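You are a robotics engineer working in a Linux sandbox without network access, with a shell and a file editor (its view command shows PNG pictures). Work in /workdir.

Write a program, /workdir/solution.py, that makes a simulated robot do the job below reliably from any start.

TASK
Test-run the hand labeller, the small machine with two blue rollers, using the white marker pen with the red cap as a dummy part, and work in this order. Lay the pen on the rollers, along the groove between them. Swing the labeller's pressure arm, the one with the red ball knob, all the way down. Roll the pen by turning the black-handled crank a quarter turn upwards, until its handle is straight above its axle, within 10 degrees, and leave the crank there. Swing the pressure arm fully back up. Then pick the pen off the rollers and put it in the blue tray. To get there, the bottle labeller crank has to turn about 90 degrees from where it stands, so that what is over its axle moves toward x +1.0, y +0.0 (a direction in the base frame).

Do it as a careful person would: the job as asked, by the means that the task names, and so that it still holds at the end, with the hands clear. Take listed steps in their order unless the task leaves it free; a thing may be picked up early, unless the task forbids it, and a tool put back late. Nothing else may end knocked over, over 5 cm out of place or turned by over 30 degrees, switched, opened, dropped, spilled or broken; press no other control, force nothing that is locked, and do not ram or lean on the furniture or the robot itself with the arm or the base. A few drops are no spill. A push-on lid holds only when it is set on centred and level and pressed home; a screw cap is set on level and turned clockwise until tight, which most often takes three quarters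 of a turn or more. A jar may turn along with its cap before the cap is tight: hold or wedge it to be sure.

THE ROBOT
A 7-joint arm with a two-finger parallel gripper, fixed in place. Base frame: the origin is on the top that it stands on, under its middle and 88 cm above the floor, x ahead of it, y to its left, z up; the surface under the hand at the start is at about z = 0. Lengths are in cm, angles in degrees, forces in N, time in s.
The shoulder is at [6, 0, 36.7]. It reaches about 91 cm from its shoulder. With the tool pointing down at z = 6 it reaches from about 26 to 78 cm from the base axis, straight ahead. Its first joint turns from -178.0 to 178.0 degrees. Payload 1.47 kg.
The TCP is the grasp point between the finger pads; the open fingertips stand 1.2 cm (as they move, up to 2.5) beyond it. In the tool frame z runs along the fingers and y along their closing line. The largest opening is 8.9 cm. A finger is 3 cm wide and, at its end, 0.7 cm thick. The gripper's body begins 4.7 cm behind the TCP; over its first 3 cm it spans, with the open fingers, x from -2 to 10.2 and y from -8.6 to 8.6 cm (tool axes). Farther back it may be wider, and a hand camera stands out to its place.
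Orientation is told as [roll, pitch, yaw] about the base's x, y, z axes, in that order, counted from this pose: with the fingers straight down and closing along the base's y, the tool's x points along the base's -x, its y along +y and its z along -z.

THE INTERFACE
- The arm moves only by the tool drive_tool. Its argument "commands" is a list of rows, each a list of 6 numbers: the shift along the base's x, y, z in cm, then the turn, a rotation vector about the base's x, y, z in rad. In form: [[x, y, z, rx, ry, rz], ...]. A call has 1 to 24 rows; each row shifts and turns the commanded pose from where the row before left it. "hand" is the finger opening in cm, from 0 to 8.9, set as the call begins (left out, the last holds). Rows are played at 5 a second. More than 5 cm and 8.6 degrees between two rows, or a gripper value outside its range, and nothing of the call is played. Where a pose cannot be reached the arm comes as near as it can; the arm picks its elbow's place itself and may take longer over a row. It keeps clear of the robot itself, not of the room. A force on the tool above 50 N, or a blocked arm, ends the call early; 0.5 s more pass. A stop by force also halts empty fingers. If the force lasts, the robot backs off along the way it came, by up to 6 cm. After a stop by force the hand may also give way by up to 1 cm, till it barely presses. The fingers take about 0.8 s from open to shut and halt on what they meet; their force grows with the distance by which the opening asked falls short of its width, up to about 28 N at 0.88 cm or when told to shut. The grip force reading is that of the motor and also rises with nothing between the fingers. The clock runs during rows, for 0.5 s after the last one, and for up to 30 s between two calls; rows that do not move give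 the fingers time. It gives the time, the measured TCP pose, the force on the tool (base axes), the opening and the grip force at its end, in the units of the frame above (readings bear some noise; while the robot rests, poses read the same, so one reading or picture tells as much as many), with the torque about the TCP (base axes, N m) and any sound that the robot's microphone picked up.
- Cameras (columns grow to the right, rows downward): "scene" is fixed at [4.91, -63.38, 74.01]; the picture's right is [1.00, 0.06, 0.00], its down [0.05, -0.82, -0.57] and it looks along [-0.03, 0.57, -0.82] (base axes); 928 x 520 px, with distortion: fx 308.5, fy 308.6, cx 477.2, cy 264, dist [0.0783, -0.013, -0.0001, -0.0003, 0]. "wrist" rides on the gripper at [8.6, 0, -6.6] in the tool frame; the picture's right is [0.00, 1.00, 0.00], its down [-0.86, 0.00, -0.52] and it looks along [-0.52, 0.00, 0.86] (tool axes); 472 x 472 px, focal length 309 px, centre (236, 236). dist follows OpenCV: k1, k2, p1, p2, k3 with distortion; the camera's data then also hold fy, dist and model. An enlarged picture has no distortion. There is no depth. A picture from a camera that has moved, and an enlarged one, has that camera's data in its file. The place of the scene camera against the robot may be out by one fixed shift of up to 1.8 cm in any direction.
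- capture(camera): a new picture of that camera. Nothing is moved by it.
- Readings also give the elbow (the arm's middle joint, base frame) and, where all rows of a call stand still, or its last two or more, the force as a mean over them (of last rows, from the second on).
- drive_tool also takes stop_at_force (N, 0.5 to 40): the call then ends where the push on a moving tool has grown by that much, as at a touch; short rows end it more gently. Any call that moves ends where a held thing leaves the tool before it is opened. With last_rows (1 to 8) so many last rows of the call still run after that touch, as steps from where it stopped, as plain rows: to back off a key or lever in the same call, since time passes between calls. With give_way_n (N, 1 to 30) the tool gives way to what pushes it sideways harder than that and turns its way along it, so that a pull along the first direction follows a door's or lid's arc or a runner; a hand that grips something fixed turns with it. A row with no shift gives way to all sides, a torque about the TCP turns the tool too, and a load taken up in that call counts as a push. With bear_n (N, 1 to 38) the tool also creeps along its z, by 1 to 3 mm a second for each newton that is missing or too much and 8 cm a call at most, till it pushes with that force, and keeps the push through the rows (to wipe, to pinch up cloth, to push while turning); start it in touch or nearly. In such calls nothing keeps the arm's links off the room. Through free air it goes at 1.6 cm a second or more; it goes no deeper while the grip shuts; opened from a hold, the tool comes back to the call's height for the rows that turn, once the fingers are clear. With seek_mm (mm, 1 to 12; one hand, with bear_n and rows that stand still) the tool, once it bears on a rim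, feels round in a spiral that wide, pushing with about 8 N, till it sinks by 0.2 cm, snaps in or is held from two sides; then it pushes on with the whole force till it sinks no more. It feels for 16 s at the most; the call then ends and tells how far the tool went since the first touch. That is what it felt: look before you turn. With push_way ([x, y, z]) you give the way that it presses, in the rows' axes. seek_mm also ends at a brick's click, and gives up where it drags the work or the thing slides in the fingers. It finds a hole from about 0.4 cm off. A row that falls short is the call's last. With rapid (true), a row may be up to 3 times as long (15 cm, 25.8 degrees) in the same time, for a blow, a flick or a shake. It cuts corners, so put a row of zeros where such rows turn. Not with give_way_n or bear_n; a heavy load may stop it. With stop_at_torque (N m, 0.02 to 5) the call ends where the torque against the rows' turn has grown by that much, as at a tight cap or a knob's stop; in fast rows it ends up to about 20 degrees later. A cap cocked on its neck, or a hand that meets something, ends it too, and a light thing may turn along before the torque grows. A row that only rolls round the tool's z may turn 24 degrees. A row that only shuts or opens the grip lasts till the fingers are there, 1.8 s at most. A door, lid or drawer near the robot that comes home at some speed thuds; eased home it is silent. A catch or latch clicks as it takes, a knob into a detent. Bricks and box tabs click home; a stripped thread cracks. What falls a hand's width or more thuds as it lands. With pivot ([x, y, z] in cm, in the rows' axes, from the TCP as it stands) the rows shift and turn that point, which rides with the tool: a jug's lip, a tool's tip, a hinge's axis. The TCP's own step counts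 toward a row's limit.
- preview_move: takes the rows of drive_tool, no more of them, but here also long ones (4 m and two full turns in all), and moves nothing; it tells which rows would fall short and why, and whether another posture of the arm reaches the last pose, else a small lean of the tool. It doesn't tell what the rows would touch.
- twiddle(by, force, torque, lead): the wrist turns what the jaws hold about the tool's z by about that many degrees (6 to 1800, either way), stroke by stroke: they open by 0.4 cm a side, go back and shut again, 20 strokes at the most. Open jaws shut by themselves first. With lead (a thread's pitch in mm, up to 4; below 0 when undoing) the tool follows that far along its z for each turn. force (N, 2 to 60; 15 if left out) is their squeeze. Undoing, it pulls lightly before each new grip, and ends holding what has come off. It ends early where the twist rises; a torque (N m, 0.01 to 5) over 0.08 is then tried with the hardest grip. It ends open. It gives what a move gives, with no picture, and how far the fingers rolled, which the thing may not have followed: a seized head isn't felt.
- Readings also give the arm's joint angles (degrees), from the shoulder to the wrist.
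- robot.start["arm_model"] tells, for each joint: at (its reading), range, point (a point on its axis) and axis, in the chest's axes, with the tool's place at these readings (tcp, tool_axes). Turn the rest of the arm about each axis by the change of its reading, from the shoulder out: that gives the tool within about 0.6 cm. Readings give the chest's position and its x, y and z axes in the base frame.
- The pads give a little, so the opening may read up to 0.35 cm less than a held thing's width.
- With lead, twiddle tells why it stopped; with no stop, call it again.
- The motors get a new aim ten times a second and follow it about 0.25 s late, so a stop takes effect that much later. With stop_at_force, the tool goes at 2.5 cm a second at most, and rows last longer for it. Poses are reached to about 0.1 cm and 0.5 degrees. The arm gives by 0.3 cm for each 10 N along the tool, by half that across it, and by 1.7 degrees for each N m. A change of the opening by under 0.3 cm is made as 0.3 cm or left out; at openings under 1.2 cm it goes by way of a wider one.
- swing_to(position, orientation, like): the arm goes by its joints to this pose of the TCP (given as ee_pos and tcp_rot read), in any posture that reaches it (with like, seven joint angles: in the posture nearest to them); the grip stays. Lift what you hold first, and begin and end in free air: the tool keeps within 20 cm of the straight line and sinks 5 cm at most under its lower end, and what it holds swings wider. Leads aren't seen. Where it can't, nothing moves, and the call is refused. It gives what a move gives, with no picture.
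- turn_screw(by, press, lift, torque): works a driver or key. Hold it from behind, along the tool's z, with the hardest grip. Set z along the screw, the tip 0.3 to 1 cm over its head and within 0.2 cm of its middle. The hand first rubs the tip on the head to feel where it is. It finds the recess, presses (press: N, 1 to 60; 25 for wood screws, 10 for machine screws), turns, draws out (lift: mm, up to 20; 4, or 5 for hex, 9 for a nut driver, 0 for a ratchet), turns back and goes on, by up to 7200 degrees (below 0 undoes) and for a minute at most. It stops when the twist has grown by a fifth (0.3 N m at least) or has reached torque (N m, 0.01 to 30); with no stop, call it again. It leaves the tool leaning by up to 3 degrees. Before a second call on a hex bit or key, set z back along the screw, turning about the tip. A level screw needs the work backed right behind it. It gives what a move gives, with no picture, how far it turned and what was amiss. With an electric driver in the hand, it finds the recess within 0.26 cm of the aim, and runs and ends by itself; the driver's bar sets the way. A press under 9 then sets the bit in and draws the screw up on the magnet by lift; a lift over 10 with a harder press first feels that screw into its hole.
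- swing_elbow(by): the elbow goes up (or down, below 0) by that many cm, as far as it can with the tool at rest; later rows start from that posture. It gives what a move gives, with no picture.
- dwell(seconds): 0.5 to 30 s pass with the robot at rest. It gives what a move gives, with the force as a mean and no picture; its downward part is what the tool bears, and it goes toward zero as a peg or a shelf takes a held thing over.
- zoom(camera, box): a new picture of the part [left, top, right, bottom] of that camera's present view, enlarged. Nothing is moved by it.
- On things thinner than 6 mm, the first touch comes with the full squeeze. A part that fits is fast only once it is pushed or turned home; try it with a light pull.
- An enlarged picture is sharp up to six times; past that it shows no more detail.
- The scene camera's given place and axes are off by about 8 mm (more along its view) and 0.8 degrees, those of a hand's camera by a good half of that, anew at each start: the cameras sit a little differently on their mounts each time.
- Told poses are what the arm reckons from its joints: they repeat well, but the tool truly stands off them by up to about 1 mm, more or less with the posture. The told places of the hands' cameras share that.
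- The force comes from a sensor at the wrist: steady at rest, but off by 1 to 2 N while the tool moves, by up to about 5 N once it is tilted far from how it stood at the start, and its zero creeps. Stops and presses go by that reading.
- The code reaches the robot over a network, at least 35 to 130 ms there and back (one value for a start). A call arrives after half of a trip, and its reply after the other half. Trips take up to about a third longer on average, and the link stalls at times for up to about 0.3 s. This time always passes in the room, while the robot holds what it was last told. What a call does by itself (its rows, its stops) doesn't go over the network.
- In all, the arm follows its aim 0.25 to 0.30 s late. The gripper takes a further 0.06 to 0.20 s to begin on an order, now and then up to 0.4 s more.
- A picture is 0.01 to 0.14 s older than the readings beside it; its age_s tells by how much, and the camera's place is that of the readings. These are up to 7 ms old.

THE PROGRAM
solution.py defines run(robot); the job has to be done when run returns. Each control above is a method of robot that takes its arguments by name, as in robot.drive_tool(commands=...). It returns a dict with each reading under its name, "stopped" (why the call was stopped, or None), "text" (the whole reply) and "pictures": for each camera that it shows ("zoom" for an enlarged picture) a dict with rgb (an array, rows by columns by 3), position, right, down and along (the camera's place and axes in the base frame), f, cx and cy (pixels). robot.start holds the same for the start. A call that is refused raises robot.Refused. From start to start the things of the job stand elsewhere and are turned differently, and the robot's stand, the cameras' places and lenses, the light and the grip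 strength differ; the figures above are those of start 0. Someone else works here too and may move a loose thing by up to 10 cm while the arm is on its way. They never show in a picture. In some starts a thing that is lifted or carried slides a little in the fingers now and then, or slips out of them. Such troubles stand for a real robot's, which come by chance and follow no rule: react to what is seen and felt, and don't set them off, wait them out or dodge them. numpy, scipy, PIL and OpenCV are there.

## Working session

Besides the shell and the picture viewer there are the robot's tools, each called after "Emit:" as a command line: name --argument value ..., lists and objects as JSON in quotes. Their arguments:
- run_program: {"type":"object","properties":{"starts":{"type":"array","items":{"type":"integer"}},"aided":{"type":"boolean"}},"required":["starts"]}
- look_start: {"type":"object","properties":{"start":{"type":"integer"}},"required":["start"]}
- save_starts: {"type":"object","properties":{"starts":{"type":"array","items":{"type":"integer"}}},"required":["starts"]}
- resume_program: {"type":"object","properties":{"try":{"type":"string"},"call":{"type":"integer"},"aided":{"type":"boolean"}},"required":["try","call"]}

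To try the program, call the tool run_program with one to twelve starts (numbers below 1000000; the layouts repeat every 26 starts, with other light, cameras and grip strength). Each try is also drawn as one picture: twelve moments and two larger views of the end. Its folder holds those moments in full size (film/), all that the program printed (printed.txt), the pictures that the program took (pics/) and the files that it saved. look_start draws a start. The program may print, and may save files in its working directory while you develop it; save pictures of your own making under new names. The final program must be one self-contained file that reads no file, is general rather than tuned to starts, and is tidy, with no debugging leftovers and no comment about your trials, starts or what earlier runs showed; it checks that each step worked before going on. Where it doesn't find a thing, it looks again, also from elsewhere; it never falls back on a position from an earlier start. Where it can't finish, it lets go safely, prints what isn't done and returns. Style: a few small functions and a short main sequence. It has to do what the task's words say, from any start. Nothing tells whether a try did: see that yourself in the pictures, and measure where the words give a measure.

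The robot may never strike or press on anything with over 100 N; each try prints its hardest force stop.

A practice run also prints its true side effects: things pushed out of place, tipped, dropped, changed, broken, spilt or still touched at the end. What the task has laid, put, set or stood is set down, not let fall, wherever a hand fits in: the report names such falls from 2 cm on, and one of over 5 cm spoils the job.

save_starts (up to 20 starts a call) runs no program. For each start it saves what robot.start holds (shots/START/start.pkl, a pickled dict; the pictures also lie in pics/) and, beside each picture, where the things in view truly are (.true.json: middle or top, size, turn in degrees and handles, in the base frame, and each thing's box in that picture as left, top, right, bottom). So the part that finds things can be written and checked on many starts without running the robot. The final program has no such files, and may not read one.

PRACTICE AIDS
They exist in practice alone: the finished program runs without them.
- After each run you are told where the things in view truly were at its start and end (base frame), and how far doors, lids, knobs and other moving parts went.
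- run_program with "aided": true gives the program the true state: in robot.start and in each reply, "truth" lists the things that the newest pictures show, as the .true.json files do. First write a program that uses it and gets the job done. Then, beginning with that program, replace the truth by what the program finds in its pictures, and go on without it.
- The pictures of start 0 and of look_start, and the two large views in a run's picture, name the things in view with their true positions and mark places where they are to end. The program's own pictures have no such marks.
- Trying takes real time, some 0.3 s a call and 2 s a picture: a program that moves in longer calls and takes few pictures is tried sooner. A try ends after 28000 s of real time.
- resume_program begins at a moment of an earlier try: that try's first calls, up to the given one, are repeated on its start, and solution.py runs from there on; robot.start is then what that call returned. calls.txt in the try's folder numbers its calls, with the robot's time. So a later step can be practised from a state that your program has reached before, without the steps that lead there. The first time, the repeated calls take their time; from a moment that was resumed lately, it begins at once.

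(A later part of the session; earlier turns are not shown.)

View /workdir/pics/m0.png

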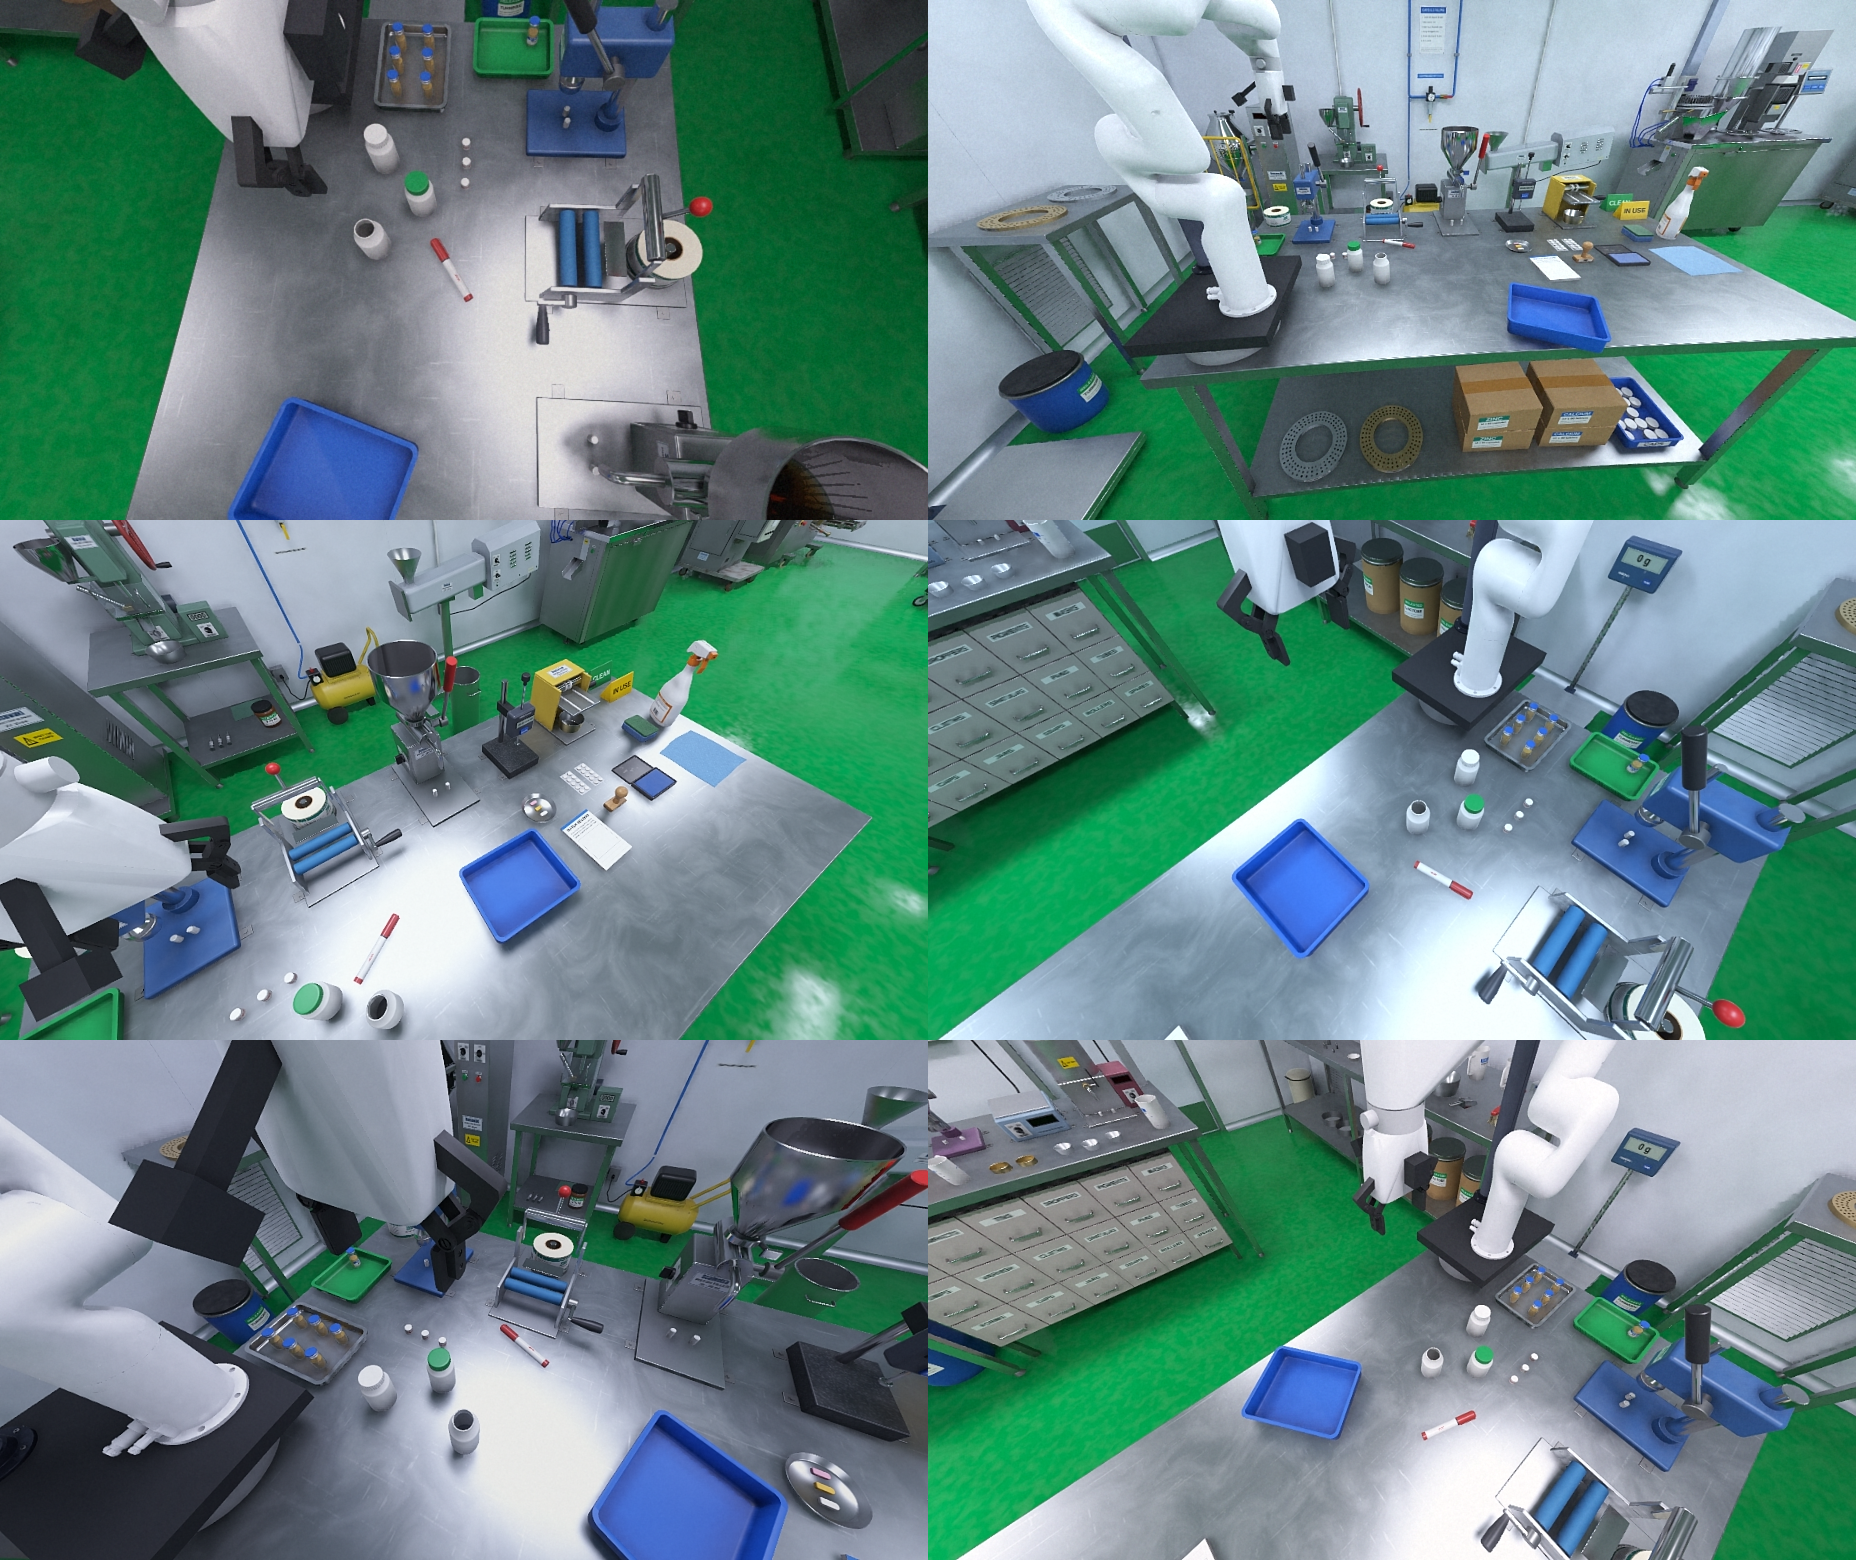

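View /workdir/pics/m1.png

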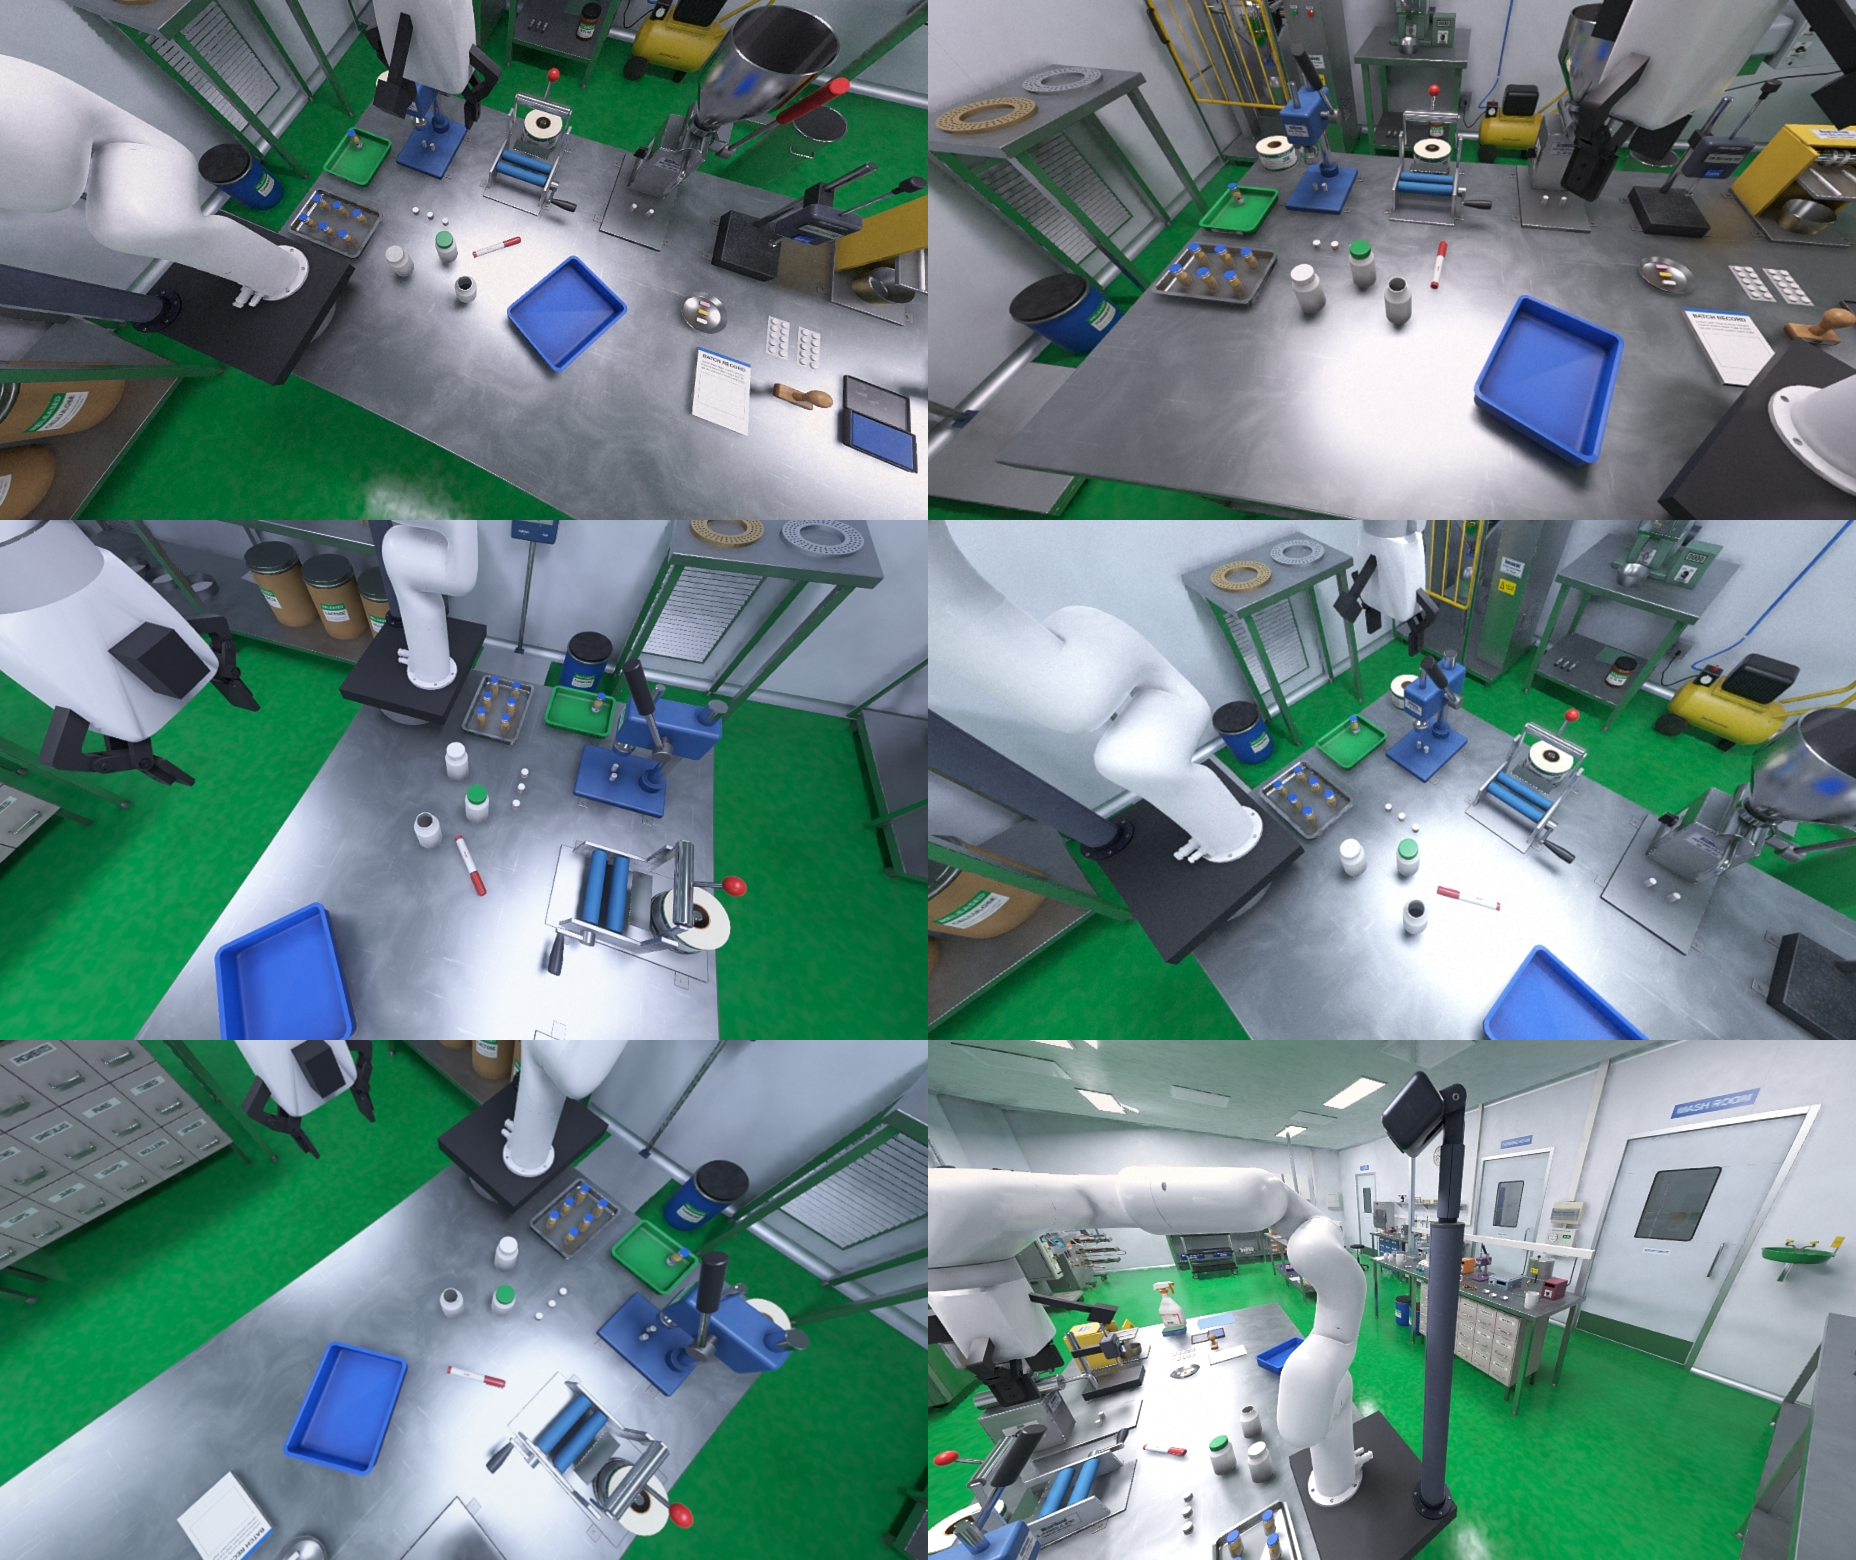

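Emit:
save_starts --starts '[13,14,15,16,17,18,19,20,21,22,23,24,25]'

```text
shots/13: start.pkl, pics/000_scene.true.json, pics/000_wrist.true.json
shots/14: start.pkl, pics/000_scene.true.json, pics/000_wrist.true.json
shots/15: start.pkl, pics/000_scene.true.json, pics/000_wrist.true.json
shots/16: start.pkl, pics/000_scene.true.json, pics/000_wrist.true.json
shots/17: start.pkl, pics/000_scene.true.json, pics/000_wrist.true.json
shots/18: start.pkl, pics/000_scene.true.json, pics/000_wrist.true.json
shots/19: start.pkl, pics/000_scene.true.json, pics/000_wrist.true.json
shots/20: start.pkl, pics/000_scene.true.json, pics/000_wrist.true.json
shots/21: start.pkl, pics/000_scene.true.json, pics/000_wrist.true.json
shots/22: start.pkl, pics/000_scene.true.json, pics/000_wrist.true.json
shots/23: start.pkl, pics/000_scene.true.json, pics/000_wrist.true.json
shots/24: start.pkl, pics/000_scene.true.json, pics/000_wrist.true.json
shots/25: start.pkl, pics/000_scene.true.json, pics/000_wrist.true.json
```

```bash
cd /workdir; cat > tab.py <<'E'
import json,pickle,sys,glob,os
import numpy as np
for s in sorted(int(x) for x in os.listdir('shots')):
    d=pickle.load(open(f'shots/{s}/start.pkl','rb'))
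    th={}
    for c in('scene','wrist'):
        for t in json.load(open(f'shots/{s}/pics/000_{c}.true.json'))['things']: th.setdefault(t['name'],t)
    p=d['pictures']['scene']
    g=lambda n,k: th.get(n,{}).get(k)
    print(s,'ee',d['ee_pos'],'pen',g('marker pen','centre'),g('marker pen','yaw'),'tray',g('catch tray','centre'),g('catch tray','yaw'),'rol',g('bottle labeller rollers','top'),g('bottle labeller rollers','yaw'),g('bottle labeller pressure arm','now'),g('bottle labeller crank','now'), d['joint angles'])
E
python3 tab.py
python3 -c "
from PIL import Image
import pickle
W=Image.new('RGB',(928*2,520*3))
for k in range(2):
  for i in range(6):
    d=pickle.load(open(f'shots/{k*6+i+13}/start.pkl','rb'))
    W.paste(Image.fromarray(d['pictures']['scene']['rgb']),((i%2)*928,(i//2)*520))
  W.save(f'pics/m{k}.png')
"
```

```text
0 ee [19.04, -38.84, 45.72] pen [40.2, -47.2, 0.9] -12.0 tray [6.2, -68.1, 2.5] 158.0 rol [57.0, -40.0, 6.7] -90.0 -0.0 90.0 [-76.2, -13.1, 4.1, 109.3, 0.9, 83.8, 107.8]
1 ee [24.94, -43.06, 42.93] pen [34.3, -43.0, 0.9] 123.0 tray [17.9, -77.8, 2.5] 162.0 rol [57.0, -40.0, 6.7] -90.0 -0.0 90.0 [-67.0, -1.8, 0.7, 102.2, 0.0, 79.6, 113.7]
2 ee [11.3, 38.25, 43.08] pen [46.1, 43.9, 0.9] -25.0 tray [85.0, -3.4, 2.5] -22.0 rol [40.0, 57.0, 6.7] 0.0 -0.0 90.0 [75.1, -18.2, 5.8, 118.3, 2.0, 79.7, -99.6]
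3 ee [33.62, -31.79, 41.97] pen [31.1, -41.4, 0.9] -59.0 tray [24.4, -73.8, 2.5] -93.0 rol [57.0, -40.0, 6.7] -90.0 -0.0 90.0 [-40.8, -11.4, -7.4, 113.8, -1.5, 77.5, 132.3]
4 ee [5.1, -44.58, 46.36] pen [32.6, -44.9, 0.9] 13.0 tray [12.0, -65.6, 2.5] -179.0 rol [57.0, -40.0, 6.7] -90.0 -0.0 90.0 [-93.4, -6.0, 2.1, 101.1, 0.2, 84.9, 88.6]
5 ee [19.46, -34.53, 42.78] pen [43.2, -42.3, 0.9] 67.0 tray [24.5, -72.6, 2.5] 158.0 rol [57.0, -40.0, 6.7] -90.0 -0.0 90.0 [-74.4, -21.1, 4.7, 121.2, 1.7, 79.9, 109.6]
6 ee [4.54, -35.57, 39.65] pen [32.7, -45.6, 0.9] 70.0 tray [4.2, -66.0, 2.5] 35.0 rol [57.0, -40.0, 6.7] -90.0 -0.0 90.0 [-99.3, -24.1, 5.8, 128.7, 2.5, 75.2, 85.3]
7 ee [34.83, -30.31, 41.87] pen [34.6, -41.5, 0.9] -47.0 tray [24.6, -62.7, 2.5] -28.0 rol [57.0, -40.0, 6.7] -90.0 -0.0 90.0 [-50.7, -11.9, 3.8, 114.4, 0.8, 77.5, 132.8]
8 ee [36.0, 19.29, 41.32] pen [62.4, 14.0, 0.9] -48.0 tray [32.0, 16.1, 2.5] -68.0 rol [82.7, 2.1, 6.7] -135.0 -0.0 90.0 [78.3, -30.8, -35.4, 125.4, -17.5, 81.0, -130.1]
9 ee [6.89, -49.91, 45.37] pen [30.4, -42.3, 0.9] -48.0 tray [8.0, -72.6, 2.5] 135.0 rol [57.0, -40.0, 6.7] -90.0 -0.0 90.0 [-87.7, 4.4, -1.4, 91.0, 0.1, 84.6, 91.0]
10 ee [45.56, -11.29, 41.27] pen [31.0, -44.5, 0.9] 116.0 tray [22.4, -69.9, 2.5] 87.0 rol [57.0, -40.0, 6.7] -90.0 -0.0 90.0 [-51.0, -15.6, 30.7, 116.6, 8.1, 77.1, 157.0]
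11 ee [-0.68, -38.64, 37.78] pen [36.0, -46.4, 0.9] 32.0 tray [21.7, -69.3, 2.5] 122.0 rol [57.0, -40.0, 6.7] -90.0 -0.0 90.0 [-105.6, -16.6, 5.1, 125.5, 1.5, 71.0, 78.8]
12 ee [43.79, -14.91, 47.89] pen [41.9, -47.1, 0.9] 133.0 tray [-0.7, -77.3, 2.5] 24.0 rol [57.0, -40.0, 6.7] -90.0 -0.0 90.0 [-44.8, -14.0, 19.7, 105.6, 4.7, 87.7, 154.2]
13 ee [1.98, -42.47, 45.51] pen [41.7, -44.4, 0.9] 46.0 tray [21.6, -58.4, 2.5] -78.0 rol [57.0, -40.0, 6.7] -90.0 -0.0 90.0 [-98.4, -9.9, 2.7, 106.5, 0.4, 83.3, 84.2]
14 ee [36.92, -12.84, 43.84] pen [36.1, -41.7, 0.9] -32.0 tray [26.4, -72.4, 2.5] -107.0 rol [57.0, -40.0, 6.7] -90.0 -0.0 90.0 [-93.3, -48.5, 45.0, 122.5, 32.1, 95.2, 123.4]
15 ee [44.84, -11.32, 43.45] pen [35.9, -42.8, 0.9] 102.0 tray [2.6, -76.5, 2.5] 3.0 rol [57.0, -40.0, 6.7] -90.0 -0.0 90.0 [-43.1, -15.8, 23.0, 114.2, 6.2, 80.5, 158.1]
16 ee [44.9, -16.05, 48.1] pen [63.4, 15.4, 0.9] 27.0 tray [28.4, 12.9, 2.5] 166.0 rol [82.7, 2.1, 6.7] -135.0 -0.0 90.0 [-57.1, -12.1, 30.1, 102.5, 6.0, 88.0, 152.3]
17 ee [28.27, -42.55, 41.66] pen [40.5, -42.4, 0.9] 128.0 tray [19.6, -58.2, 2.5] -149.0 rol [57.0, -40.0, 6.7] -90.0 -0.0 90.0 [-61.4, 0.0, -1.0, 102.1, 0.1, 77.7, 117.6]
18 ee [12.19, -36.99, 41.89] pen [40.9, -44.6, 0.9] -136.0 tray [14.0, -73.1, 2.5] 110.0 rol [57.0, -40.0, 6.7] -90.0 -0.0 90.0 [-83.9, -20.3, 2.8, 122.2, 1.0, 78.2, 98.6]
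19 ee [36.06, -28.99, 41.96] pen [55.8, -4.1, 0.9] 111.0 tray [45.5, -48.4, 2.5] -104.0 rol [68.6, 12.0, 6.7] -45.0 -0.0 90.0 [-50.1, -12.0, 5.5, 114.4, 1.2, 77.6, 135.0]
20 ee [45.66, -10.7, 44.19] pen [33.5, -43.2, 0.9] -26.0 tray None None rol [57.0, -40.0, 6.7] -90.0 -0.0 90.0 [-50.8, -15.6, 30.6, 111.7, 7.9, 82.0, 157.7]
21 ee [-1.98, -48.4, 41.36] pen [32.2, -46.3, 0.9] -91.0 tray [10.1, -79.1, 2.5] -20.0 rol [57.0, -40.0, 6.7] -90.0 -0.0 90.0 [-98.4, 1.9, -1.0, 100.5, 0.0, 77.4, 80.6]
22 ee [38.68, -4.93, 43.68] pen [31.9, -45.4, 0.9] -134.0 tray [13.1, -75.5, 2.5] 63.0 rol [57.0, -40.0, 6.7] -90.0 -0.0 90.0 [-93.9, -61.5, 46.8, 121.8, 41.6, 105.1, 126.2]
23 ee [40.48, -12.76, 48.29] pen [42.4, -46.3, 0.9] -102.0 tray [3.8, -74.2, 2.5] 45.0 rol [57.0, -40.0, 6.7] -90.0 -0.0 90.0 [-42.9, -21.6, 17.5, 111.5, 6.4, 89.1, 153.4]
24 ee [42.34, 23.56, 45.92] pen [40.1, 56.5, 0.9] -172.0 tray [4.7, 34.7, 2.5] 47.0 rol [57.0, 60.0, 6.7] -90.0 -0.0 90.0 [38.3, -8.5, -4.8, 104.4, -0.7, 84.2, -146.4]
25 ee [26.12, -30.9, 43.32] pen [40.1, -42.7, 0.9] 15.0 tray [20.8, -66.6, 2.5] -156.0 rol [57.0, -40.0, 6.7] -90.0 -0.0 90.0 [-62.1, -21.5, 4.2, 120.7, 1.6, 80.7, 121.6]
```

View /workdir/pics/m0.png

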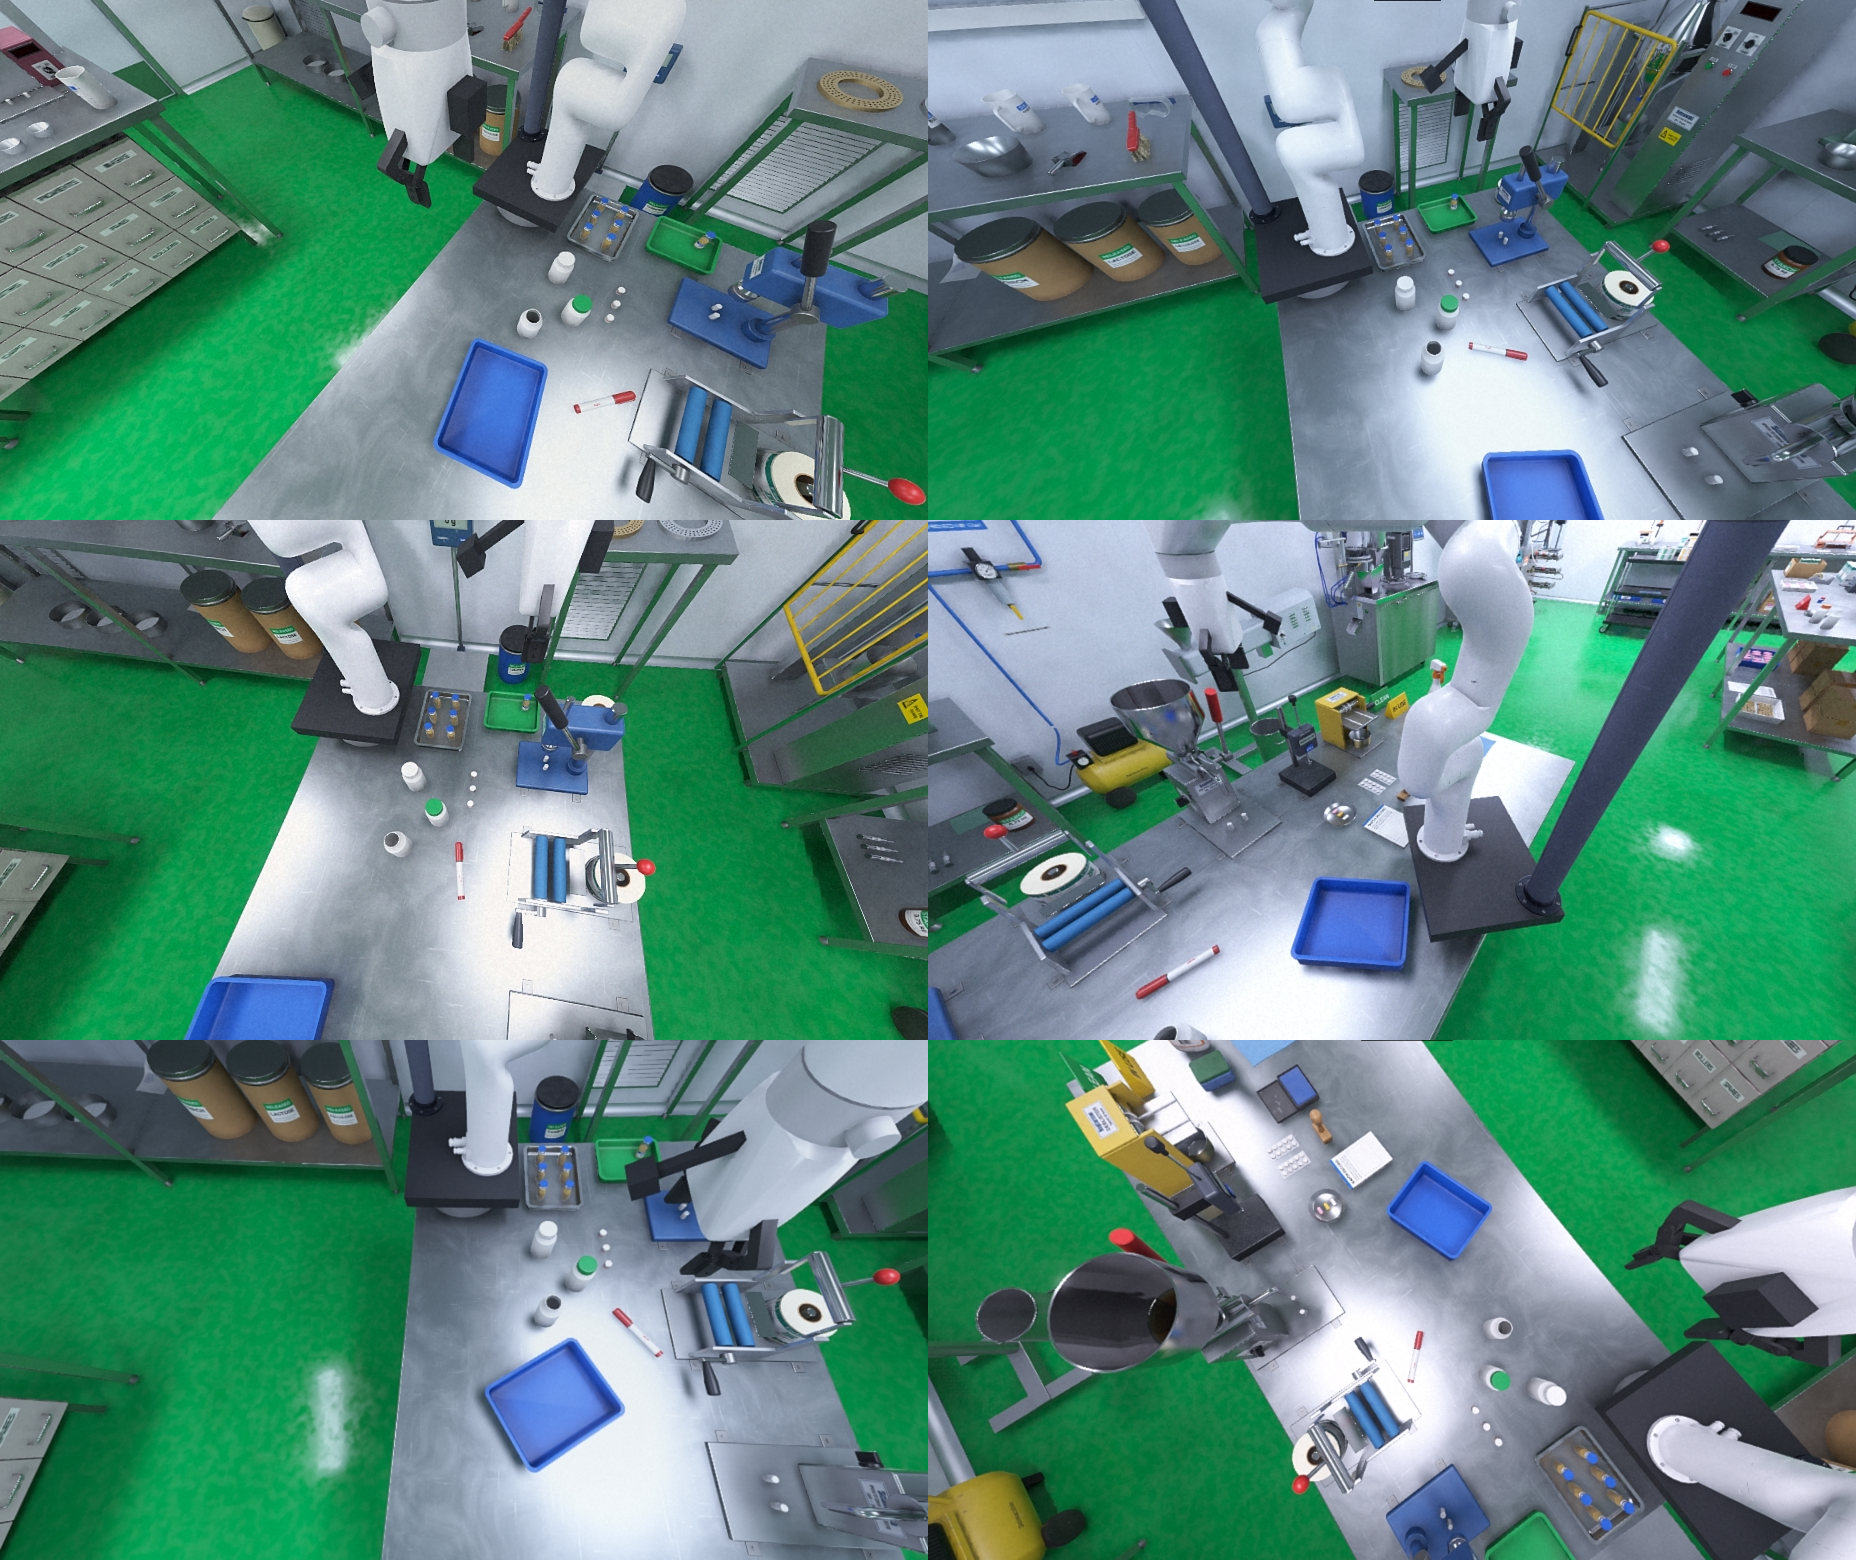

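View /workdir/pics/m1.png

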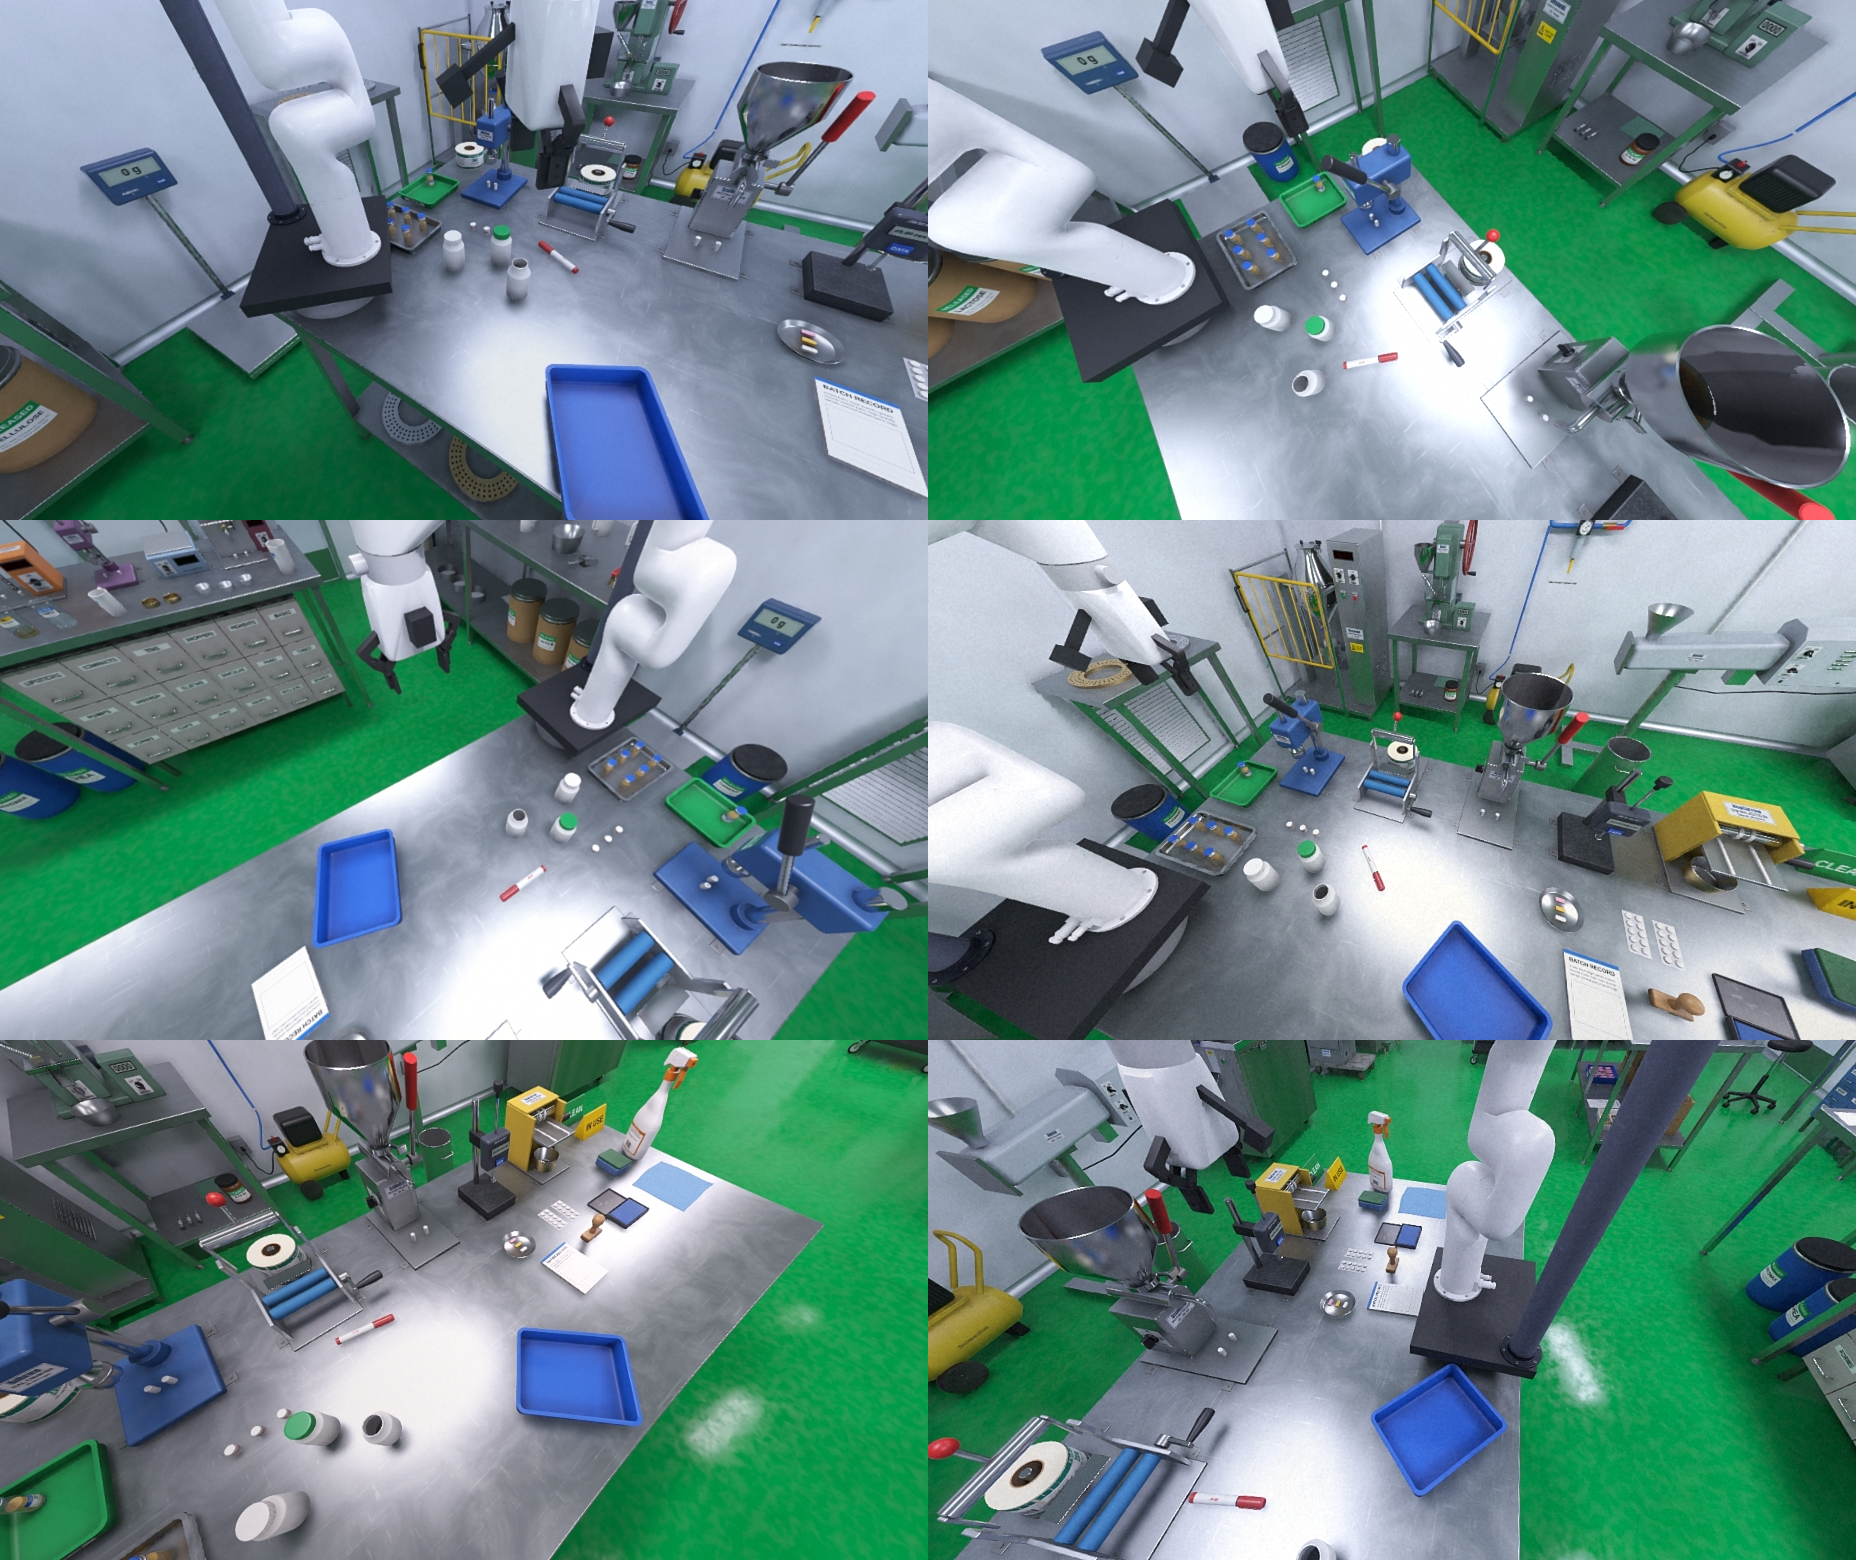

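```bash
cd /workdir; mkdir -p dev; cat > dev/base.py <<'E'
import numpy as np, cv2, pickle
from scipy.spatial.transform import Rotation as Rot
DOWN = np.diag([-1.0, 1.0, -1.0])
def pose_of(r):
    return np.array(r['ee_pos'],float), Rot.from_euler('xyz', r['tcp_rot'], degrees=True).as_matrix() @ DOWN
def rpy(R): return Rot.from_matrix(R @ DOWN).as_euler('xyz', degrees=True)
def ori(roll,pitch,yaw): return Rot.from_euler('xyz',[roll,pitch,yaw],degrees=True).as_matrix()@DOWN
class Arm:
    def __init__(s, robot):
        s.r=robot; s.last=robot.start; s.p,s.R=pose_of(robot.start)
    def go(s,p,R=None,step=4.0,ang=7.5,**kw):
        R=s.R if R is None else R
        p=np.array(p,float); d=p-s.p; w=Rot.from_matrix(R@s.R.T).as_rotvec()
        n=int(max(1,np.ceil(np.linalg.norm(d)/step),np.ceil(np.degrees(np.linalg.norm(w))/ang)))
        row=[float(x) for x in np.r_[d,w]/n]
        while n>0:
            k=min(n,24); n-=k
            s.last=s.r.drive_tool(commands=[row]*k,**kw)
            if s.last['stopped']:
                print('STOP',s.last['text']); s.p,s.R=pose_of(s.last); return s.last
        s.p,s.R=p,R
        return s.last
def truth(r,name):
    for t in r['truth']:
        if t['name']==name: return t
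E
cat dev/base.py > solution.py; cat >> solution.py <<'E'
def run(robot):
    a=Arm(robot)
    print(robot.start.keys()); print(robot.start['truth'] if not isinstance(robot.start['truth'],list) else len(robot.start['truth']))
    pics={}
    def snap(n,box=None):
        r=robot.capture(camera='wrist'); pics[n]=r['pictures']['wrist']
        z=robot.zoom(camera='wrist',box=box or [86,60,386,360]); pics[n+'z']=z['pictures']['zoom']
        print(n,z['pictures']['zoom']['rgb'].shape,z['text'])
    z=robot.zoom(camera='scene',box=[640,290,900,470]); pics['scene']=z['pictures']['zoom']; print(z['text'], z.keys())
    r=a.go([42,-40,32],ori(0,0,0)); print(r['text'],r.keys(),r['pictures'].keys()); snap('a')
    r=a.go([50,-42,26],ori(0,20,0)); print(r['text']); snap('b')
    r=a.go([40,-40,18],ori(0,-35,0)); print(r['text']); snap('c')
    r=a.go([42,-52,22],ori(0,-15,40)); print(r['text']); snap('d')
    r=a.go([50,-56,16],ori(0,-20,75)); print(r['text']); snap('e')
    r=a.go([42,-48,26],ori(0,0,20)); 
    r=a.go([38,-47,14],ori(0,0,0)); print(r['text']); snap('f')
    print(robot.preview_move(commands=[[60,0,0,0,0,0]]))
    pickle.dump(pics,open('pics.pkl','wb'))
E
```

```text
(no output)
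```

Emit:
run_program --starts '[0]' --aided true

```text
start 0: the program ran to its end; ended at 16 s after 21 calls; force stops 0; side effects: none; picture: runs/004_start0/film.png
truly, at the start (base frame, cm): marker pen middle [40.2, -47.2, 0.9], turned -12.0 degrees; bottle labeller rollers top [57.0, -40.0, 6.7], turned -90.0 degrees; bottle labeller pressure arm middle [64.2, -40.0, 20.6], turned to -0.0 degrees (shut 0.0, open 85.0); bottle labeller crank middle [54.0, -43.8, 6.0], turned to 90.0 degrees (shut 0.0, open 360.0); catch tray middle [6.2, -68.1, 2.5], turned 158.0 degrees; bottle cap middle [28.0, -30.0, 9.3], turned -61.0 degrees; bottle cap middle [20.0, -21.0, 9.3], turned 155.0 degrees; pill bottle middle [20.0, -39.0, 4.9], turned -40.0 degrees; vial crimper lever middle [52.8, -17.4, 30.0], turned to -0.0 degrees (shut 0.0, open 70.0); pill bottle middle [28.0, -30.0, 4.9], turned -61.0 degrees
truly, at the end (base frame, cm): marker pen middle [40.2, -47.2, 0.9], turned -12.0 degrees; bottle labeller rollers top [57.0, -40.0, 6.7], turned -90.0 degrees; bottle labeller pressure arm middle [64.2, -40.0, 20.6], turned to -0.0 degrees (shut 0.0, open 85.0); bottle labeller crank middle [54.0, -43.8, 6.0], turned to 90.0 degrees (shut 0.0, open 360.0); catch tray middle [6.2, -68.1, 2.5], turned 158.0 degrees; bottle cap middle [28.0, -30.0, 9.3], turned -61.0 degrees; pill bottle middle [20.0, -39.0, 4.9], turned -40.0 degrees; pill bottle middle [28.0, -30.0, 4.9], turned -61.0 degrees; desiccant canister middle [36.0, -25.4, 1.0], turned 16.0 degrees; bottle labeller idle roller middle [59.1, -40.0, 6.0], turned to 0.0 degrees (shut 0.0, open 360.0); desiccant canister middle [36.1, -20.9, 1.0], turned -162.0 degrees; bottle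 cap middle [20.0, -21.0, 9.3], turned 155.0 degrees; pill bottle middle [20.0, -21.0, 4.9], turned 155.0 degrees; desiccant canister middle [35.8, -16.5, 1.0], turned -107.0 degrees; vial crimper lever middle [52.8, -17.4, 30.0], turned to -0.0 degrees (shut 0.0, open 70.0); label roll middle [71.5, -40.0, 5.0], turned 144.0 degrees
truly, parts that move: bottle labeller pressure arm turns from 0 (shut) to 85 (open) degrees: -0 at the start, -0 to -0 on the way, -0 at the end; bottle labeller crank turns from 0 (shut) to 360 (open) degrees: 90 at the start, 90 to 90 on the way, 90 at the end; vial crimper lever turns from 0 (shut) to 70 (open) degrees: -0 at the start, -0 to -0 on the way, -0 at the end; bottle labeller idle roller turns from 0 (shut) to 360 (open) degrees: 0 at the start, 0 to 0 on the way, 0 at the end; vial crimper ram slides from 0 (shut) to 45 (open) mm: -0 at the start, -0 to -0 on the way, -0 at the end; syrup filler stroke dial turns from 0 (shut) to 180 (open) degrees: 90 at the start, 90 to 90 on the way, 90 at the end
 short by 32.6 cm and 0.0 degrees; no clear posture reaches the last pose from here)', 'truth': [{'name': 'marker pen', 'centre': [40.2, -47.2, 0.9], 'size': [13.5, 2.0, 1.8], 'yaw': -12.0, 'tilt': 0, 'foot_top_z': [0.0, 1.8]}, {'name': 'bottle labeller rollers', 'top': [57.0, -40.0, 6.7], 'size': [11.0, 5.6], 'yaw': -90.0}, {'name': 'bottle labeller pressure arm', 'centre': [64.2, -40.0, 20.6], 'handles': [[67.9, -40.0, 24.4]], 'moves': 'turns', 'axis': [0.0, -1.0, 0.0], 'pivot': [64.2, -40.0, 13.4], 'now': -0.0, 'shut_open': [0.0, 85.0]}, {'name': 'bottle labeller crank', 'centre': [54.0, -43.8, 6.0], 'handles': [[50.4, -54.0, 6.0]], 'moves': 'turns', 'axis': [0.0, 1.0, 0.0], 'pivot': [54.9, -48.2, 6.0], 'now': 90.0, 'shut_open':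 [0.0, 360.0]}, {'name': 'catch tray', 'centre': [6.2, -68.1, 2.5], 'size': [22.0, 17.0, 5.0], 'yaw': 158.0, 'tilt': 0, 'foot_top_z': [0.0, 5.0]}, {'name': 'bottle cap', 'centre': [28.0, -30.0, 9.3], 'size': [4.1, 4.1, 1.6], 'yaw': -61.0, 'tilt': 0, 'foot_top_z': [8.5, 10.1]}, {'name': 'pill bottle', 'centre': [20.0, -39.0, 4.9], 'size': [5.2, 5.2, 9.8], 'yaw': -40.0, 'tilt': 0, 'foot_top_z': [0.0, 9.8]}, {'name': 'pill bottle', 'centre': [28.0, -30.0, 4.9], 'size': [5.2, 5.2, 9.8], 'yaw': -61.0, 'tilt': 0, 'foot_top_z': [0.0, 9.8]}, {'name': 'desiccant canister', 'centre': [36.0, -25.4, 1.0], 'size': [1.7, 1.7, 2.0], 'yaw': 16.0, 'tilt': 0, 'foot_top_z': [0.0, 2.0]}, {'name': 'bottle labeller idle roller', 'centre': [59.1, -40.0, 6.0], 'moves': 'turns', 'axis': [0.0, -1.0, 0.0], 'pivot': [59.1, -40.0, 6.0], 'now': 0.0, 'shut_open': [0.0, 360.0]}, {'name': 'desiccant canister', 'centre': [36.1, -20.9, 1.0], 'size': [1.7, 1.7, 2.0], 'yaw': -162.0, 'tilt': 0, 'foot_top_z': [0.0, 2.0]}, {'name': 'bottle cap', 'centre': [20.0, -21.0, 9.3], 'size': [4.1, 4.1, 1.6], 'yaw': 155.0, 'tilt': 0, 'foot_top_z': [8.5, 10.1]}, {'name': 'pill bottle', 'centre': [20.0, -21.0, 4.9], 'size': [5.2, 5.2, 9.8], 'yaw': 155.0, 'tilt': 0, 'foot_top_z': [0.0, 9.8]}, {'name': 'desiccant canister', 'centre': [35.8, -16.5, 1.0], 'size': [1.7, 1.7, 2.0], 'yaw': -107.0, 'tilt': 0, 'foot_top_z': [0.0, 2.0]}, {'name': 'vial crimper lever', 'centre': [52.8, -17.4, 30.0], 'handles': [[49.8, -17.4, 34.3]], 'moves': 'turns', 'axis': [0.0, -1.0, 0.0], 'pivot': [59.0, -17.4, 21.1], 'now': -0.0, 'shut_open': [0.0, 70.0]}, {'name': 'label roll', 'centre': [71.5, -40.0, 5.0], 'size': [10.4, 10.4, 6.0], 'yaw': 144.0, 'tilt': 0, 'foot_top_z': [2.0, 8.0]}], 'pictures': {}}
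```

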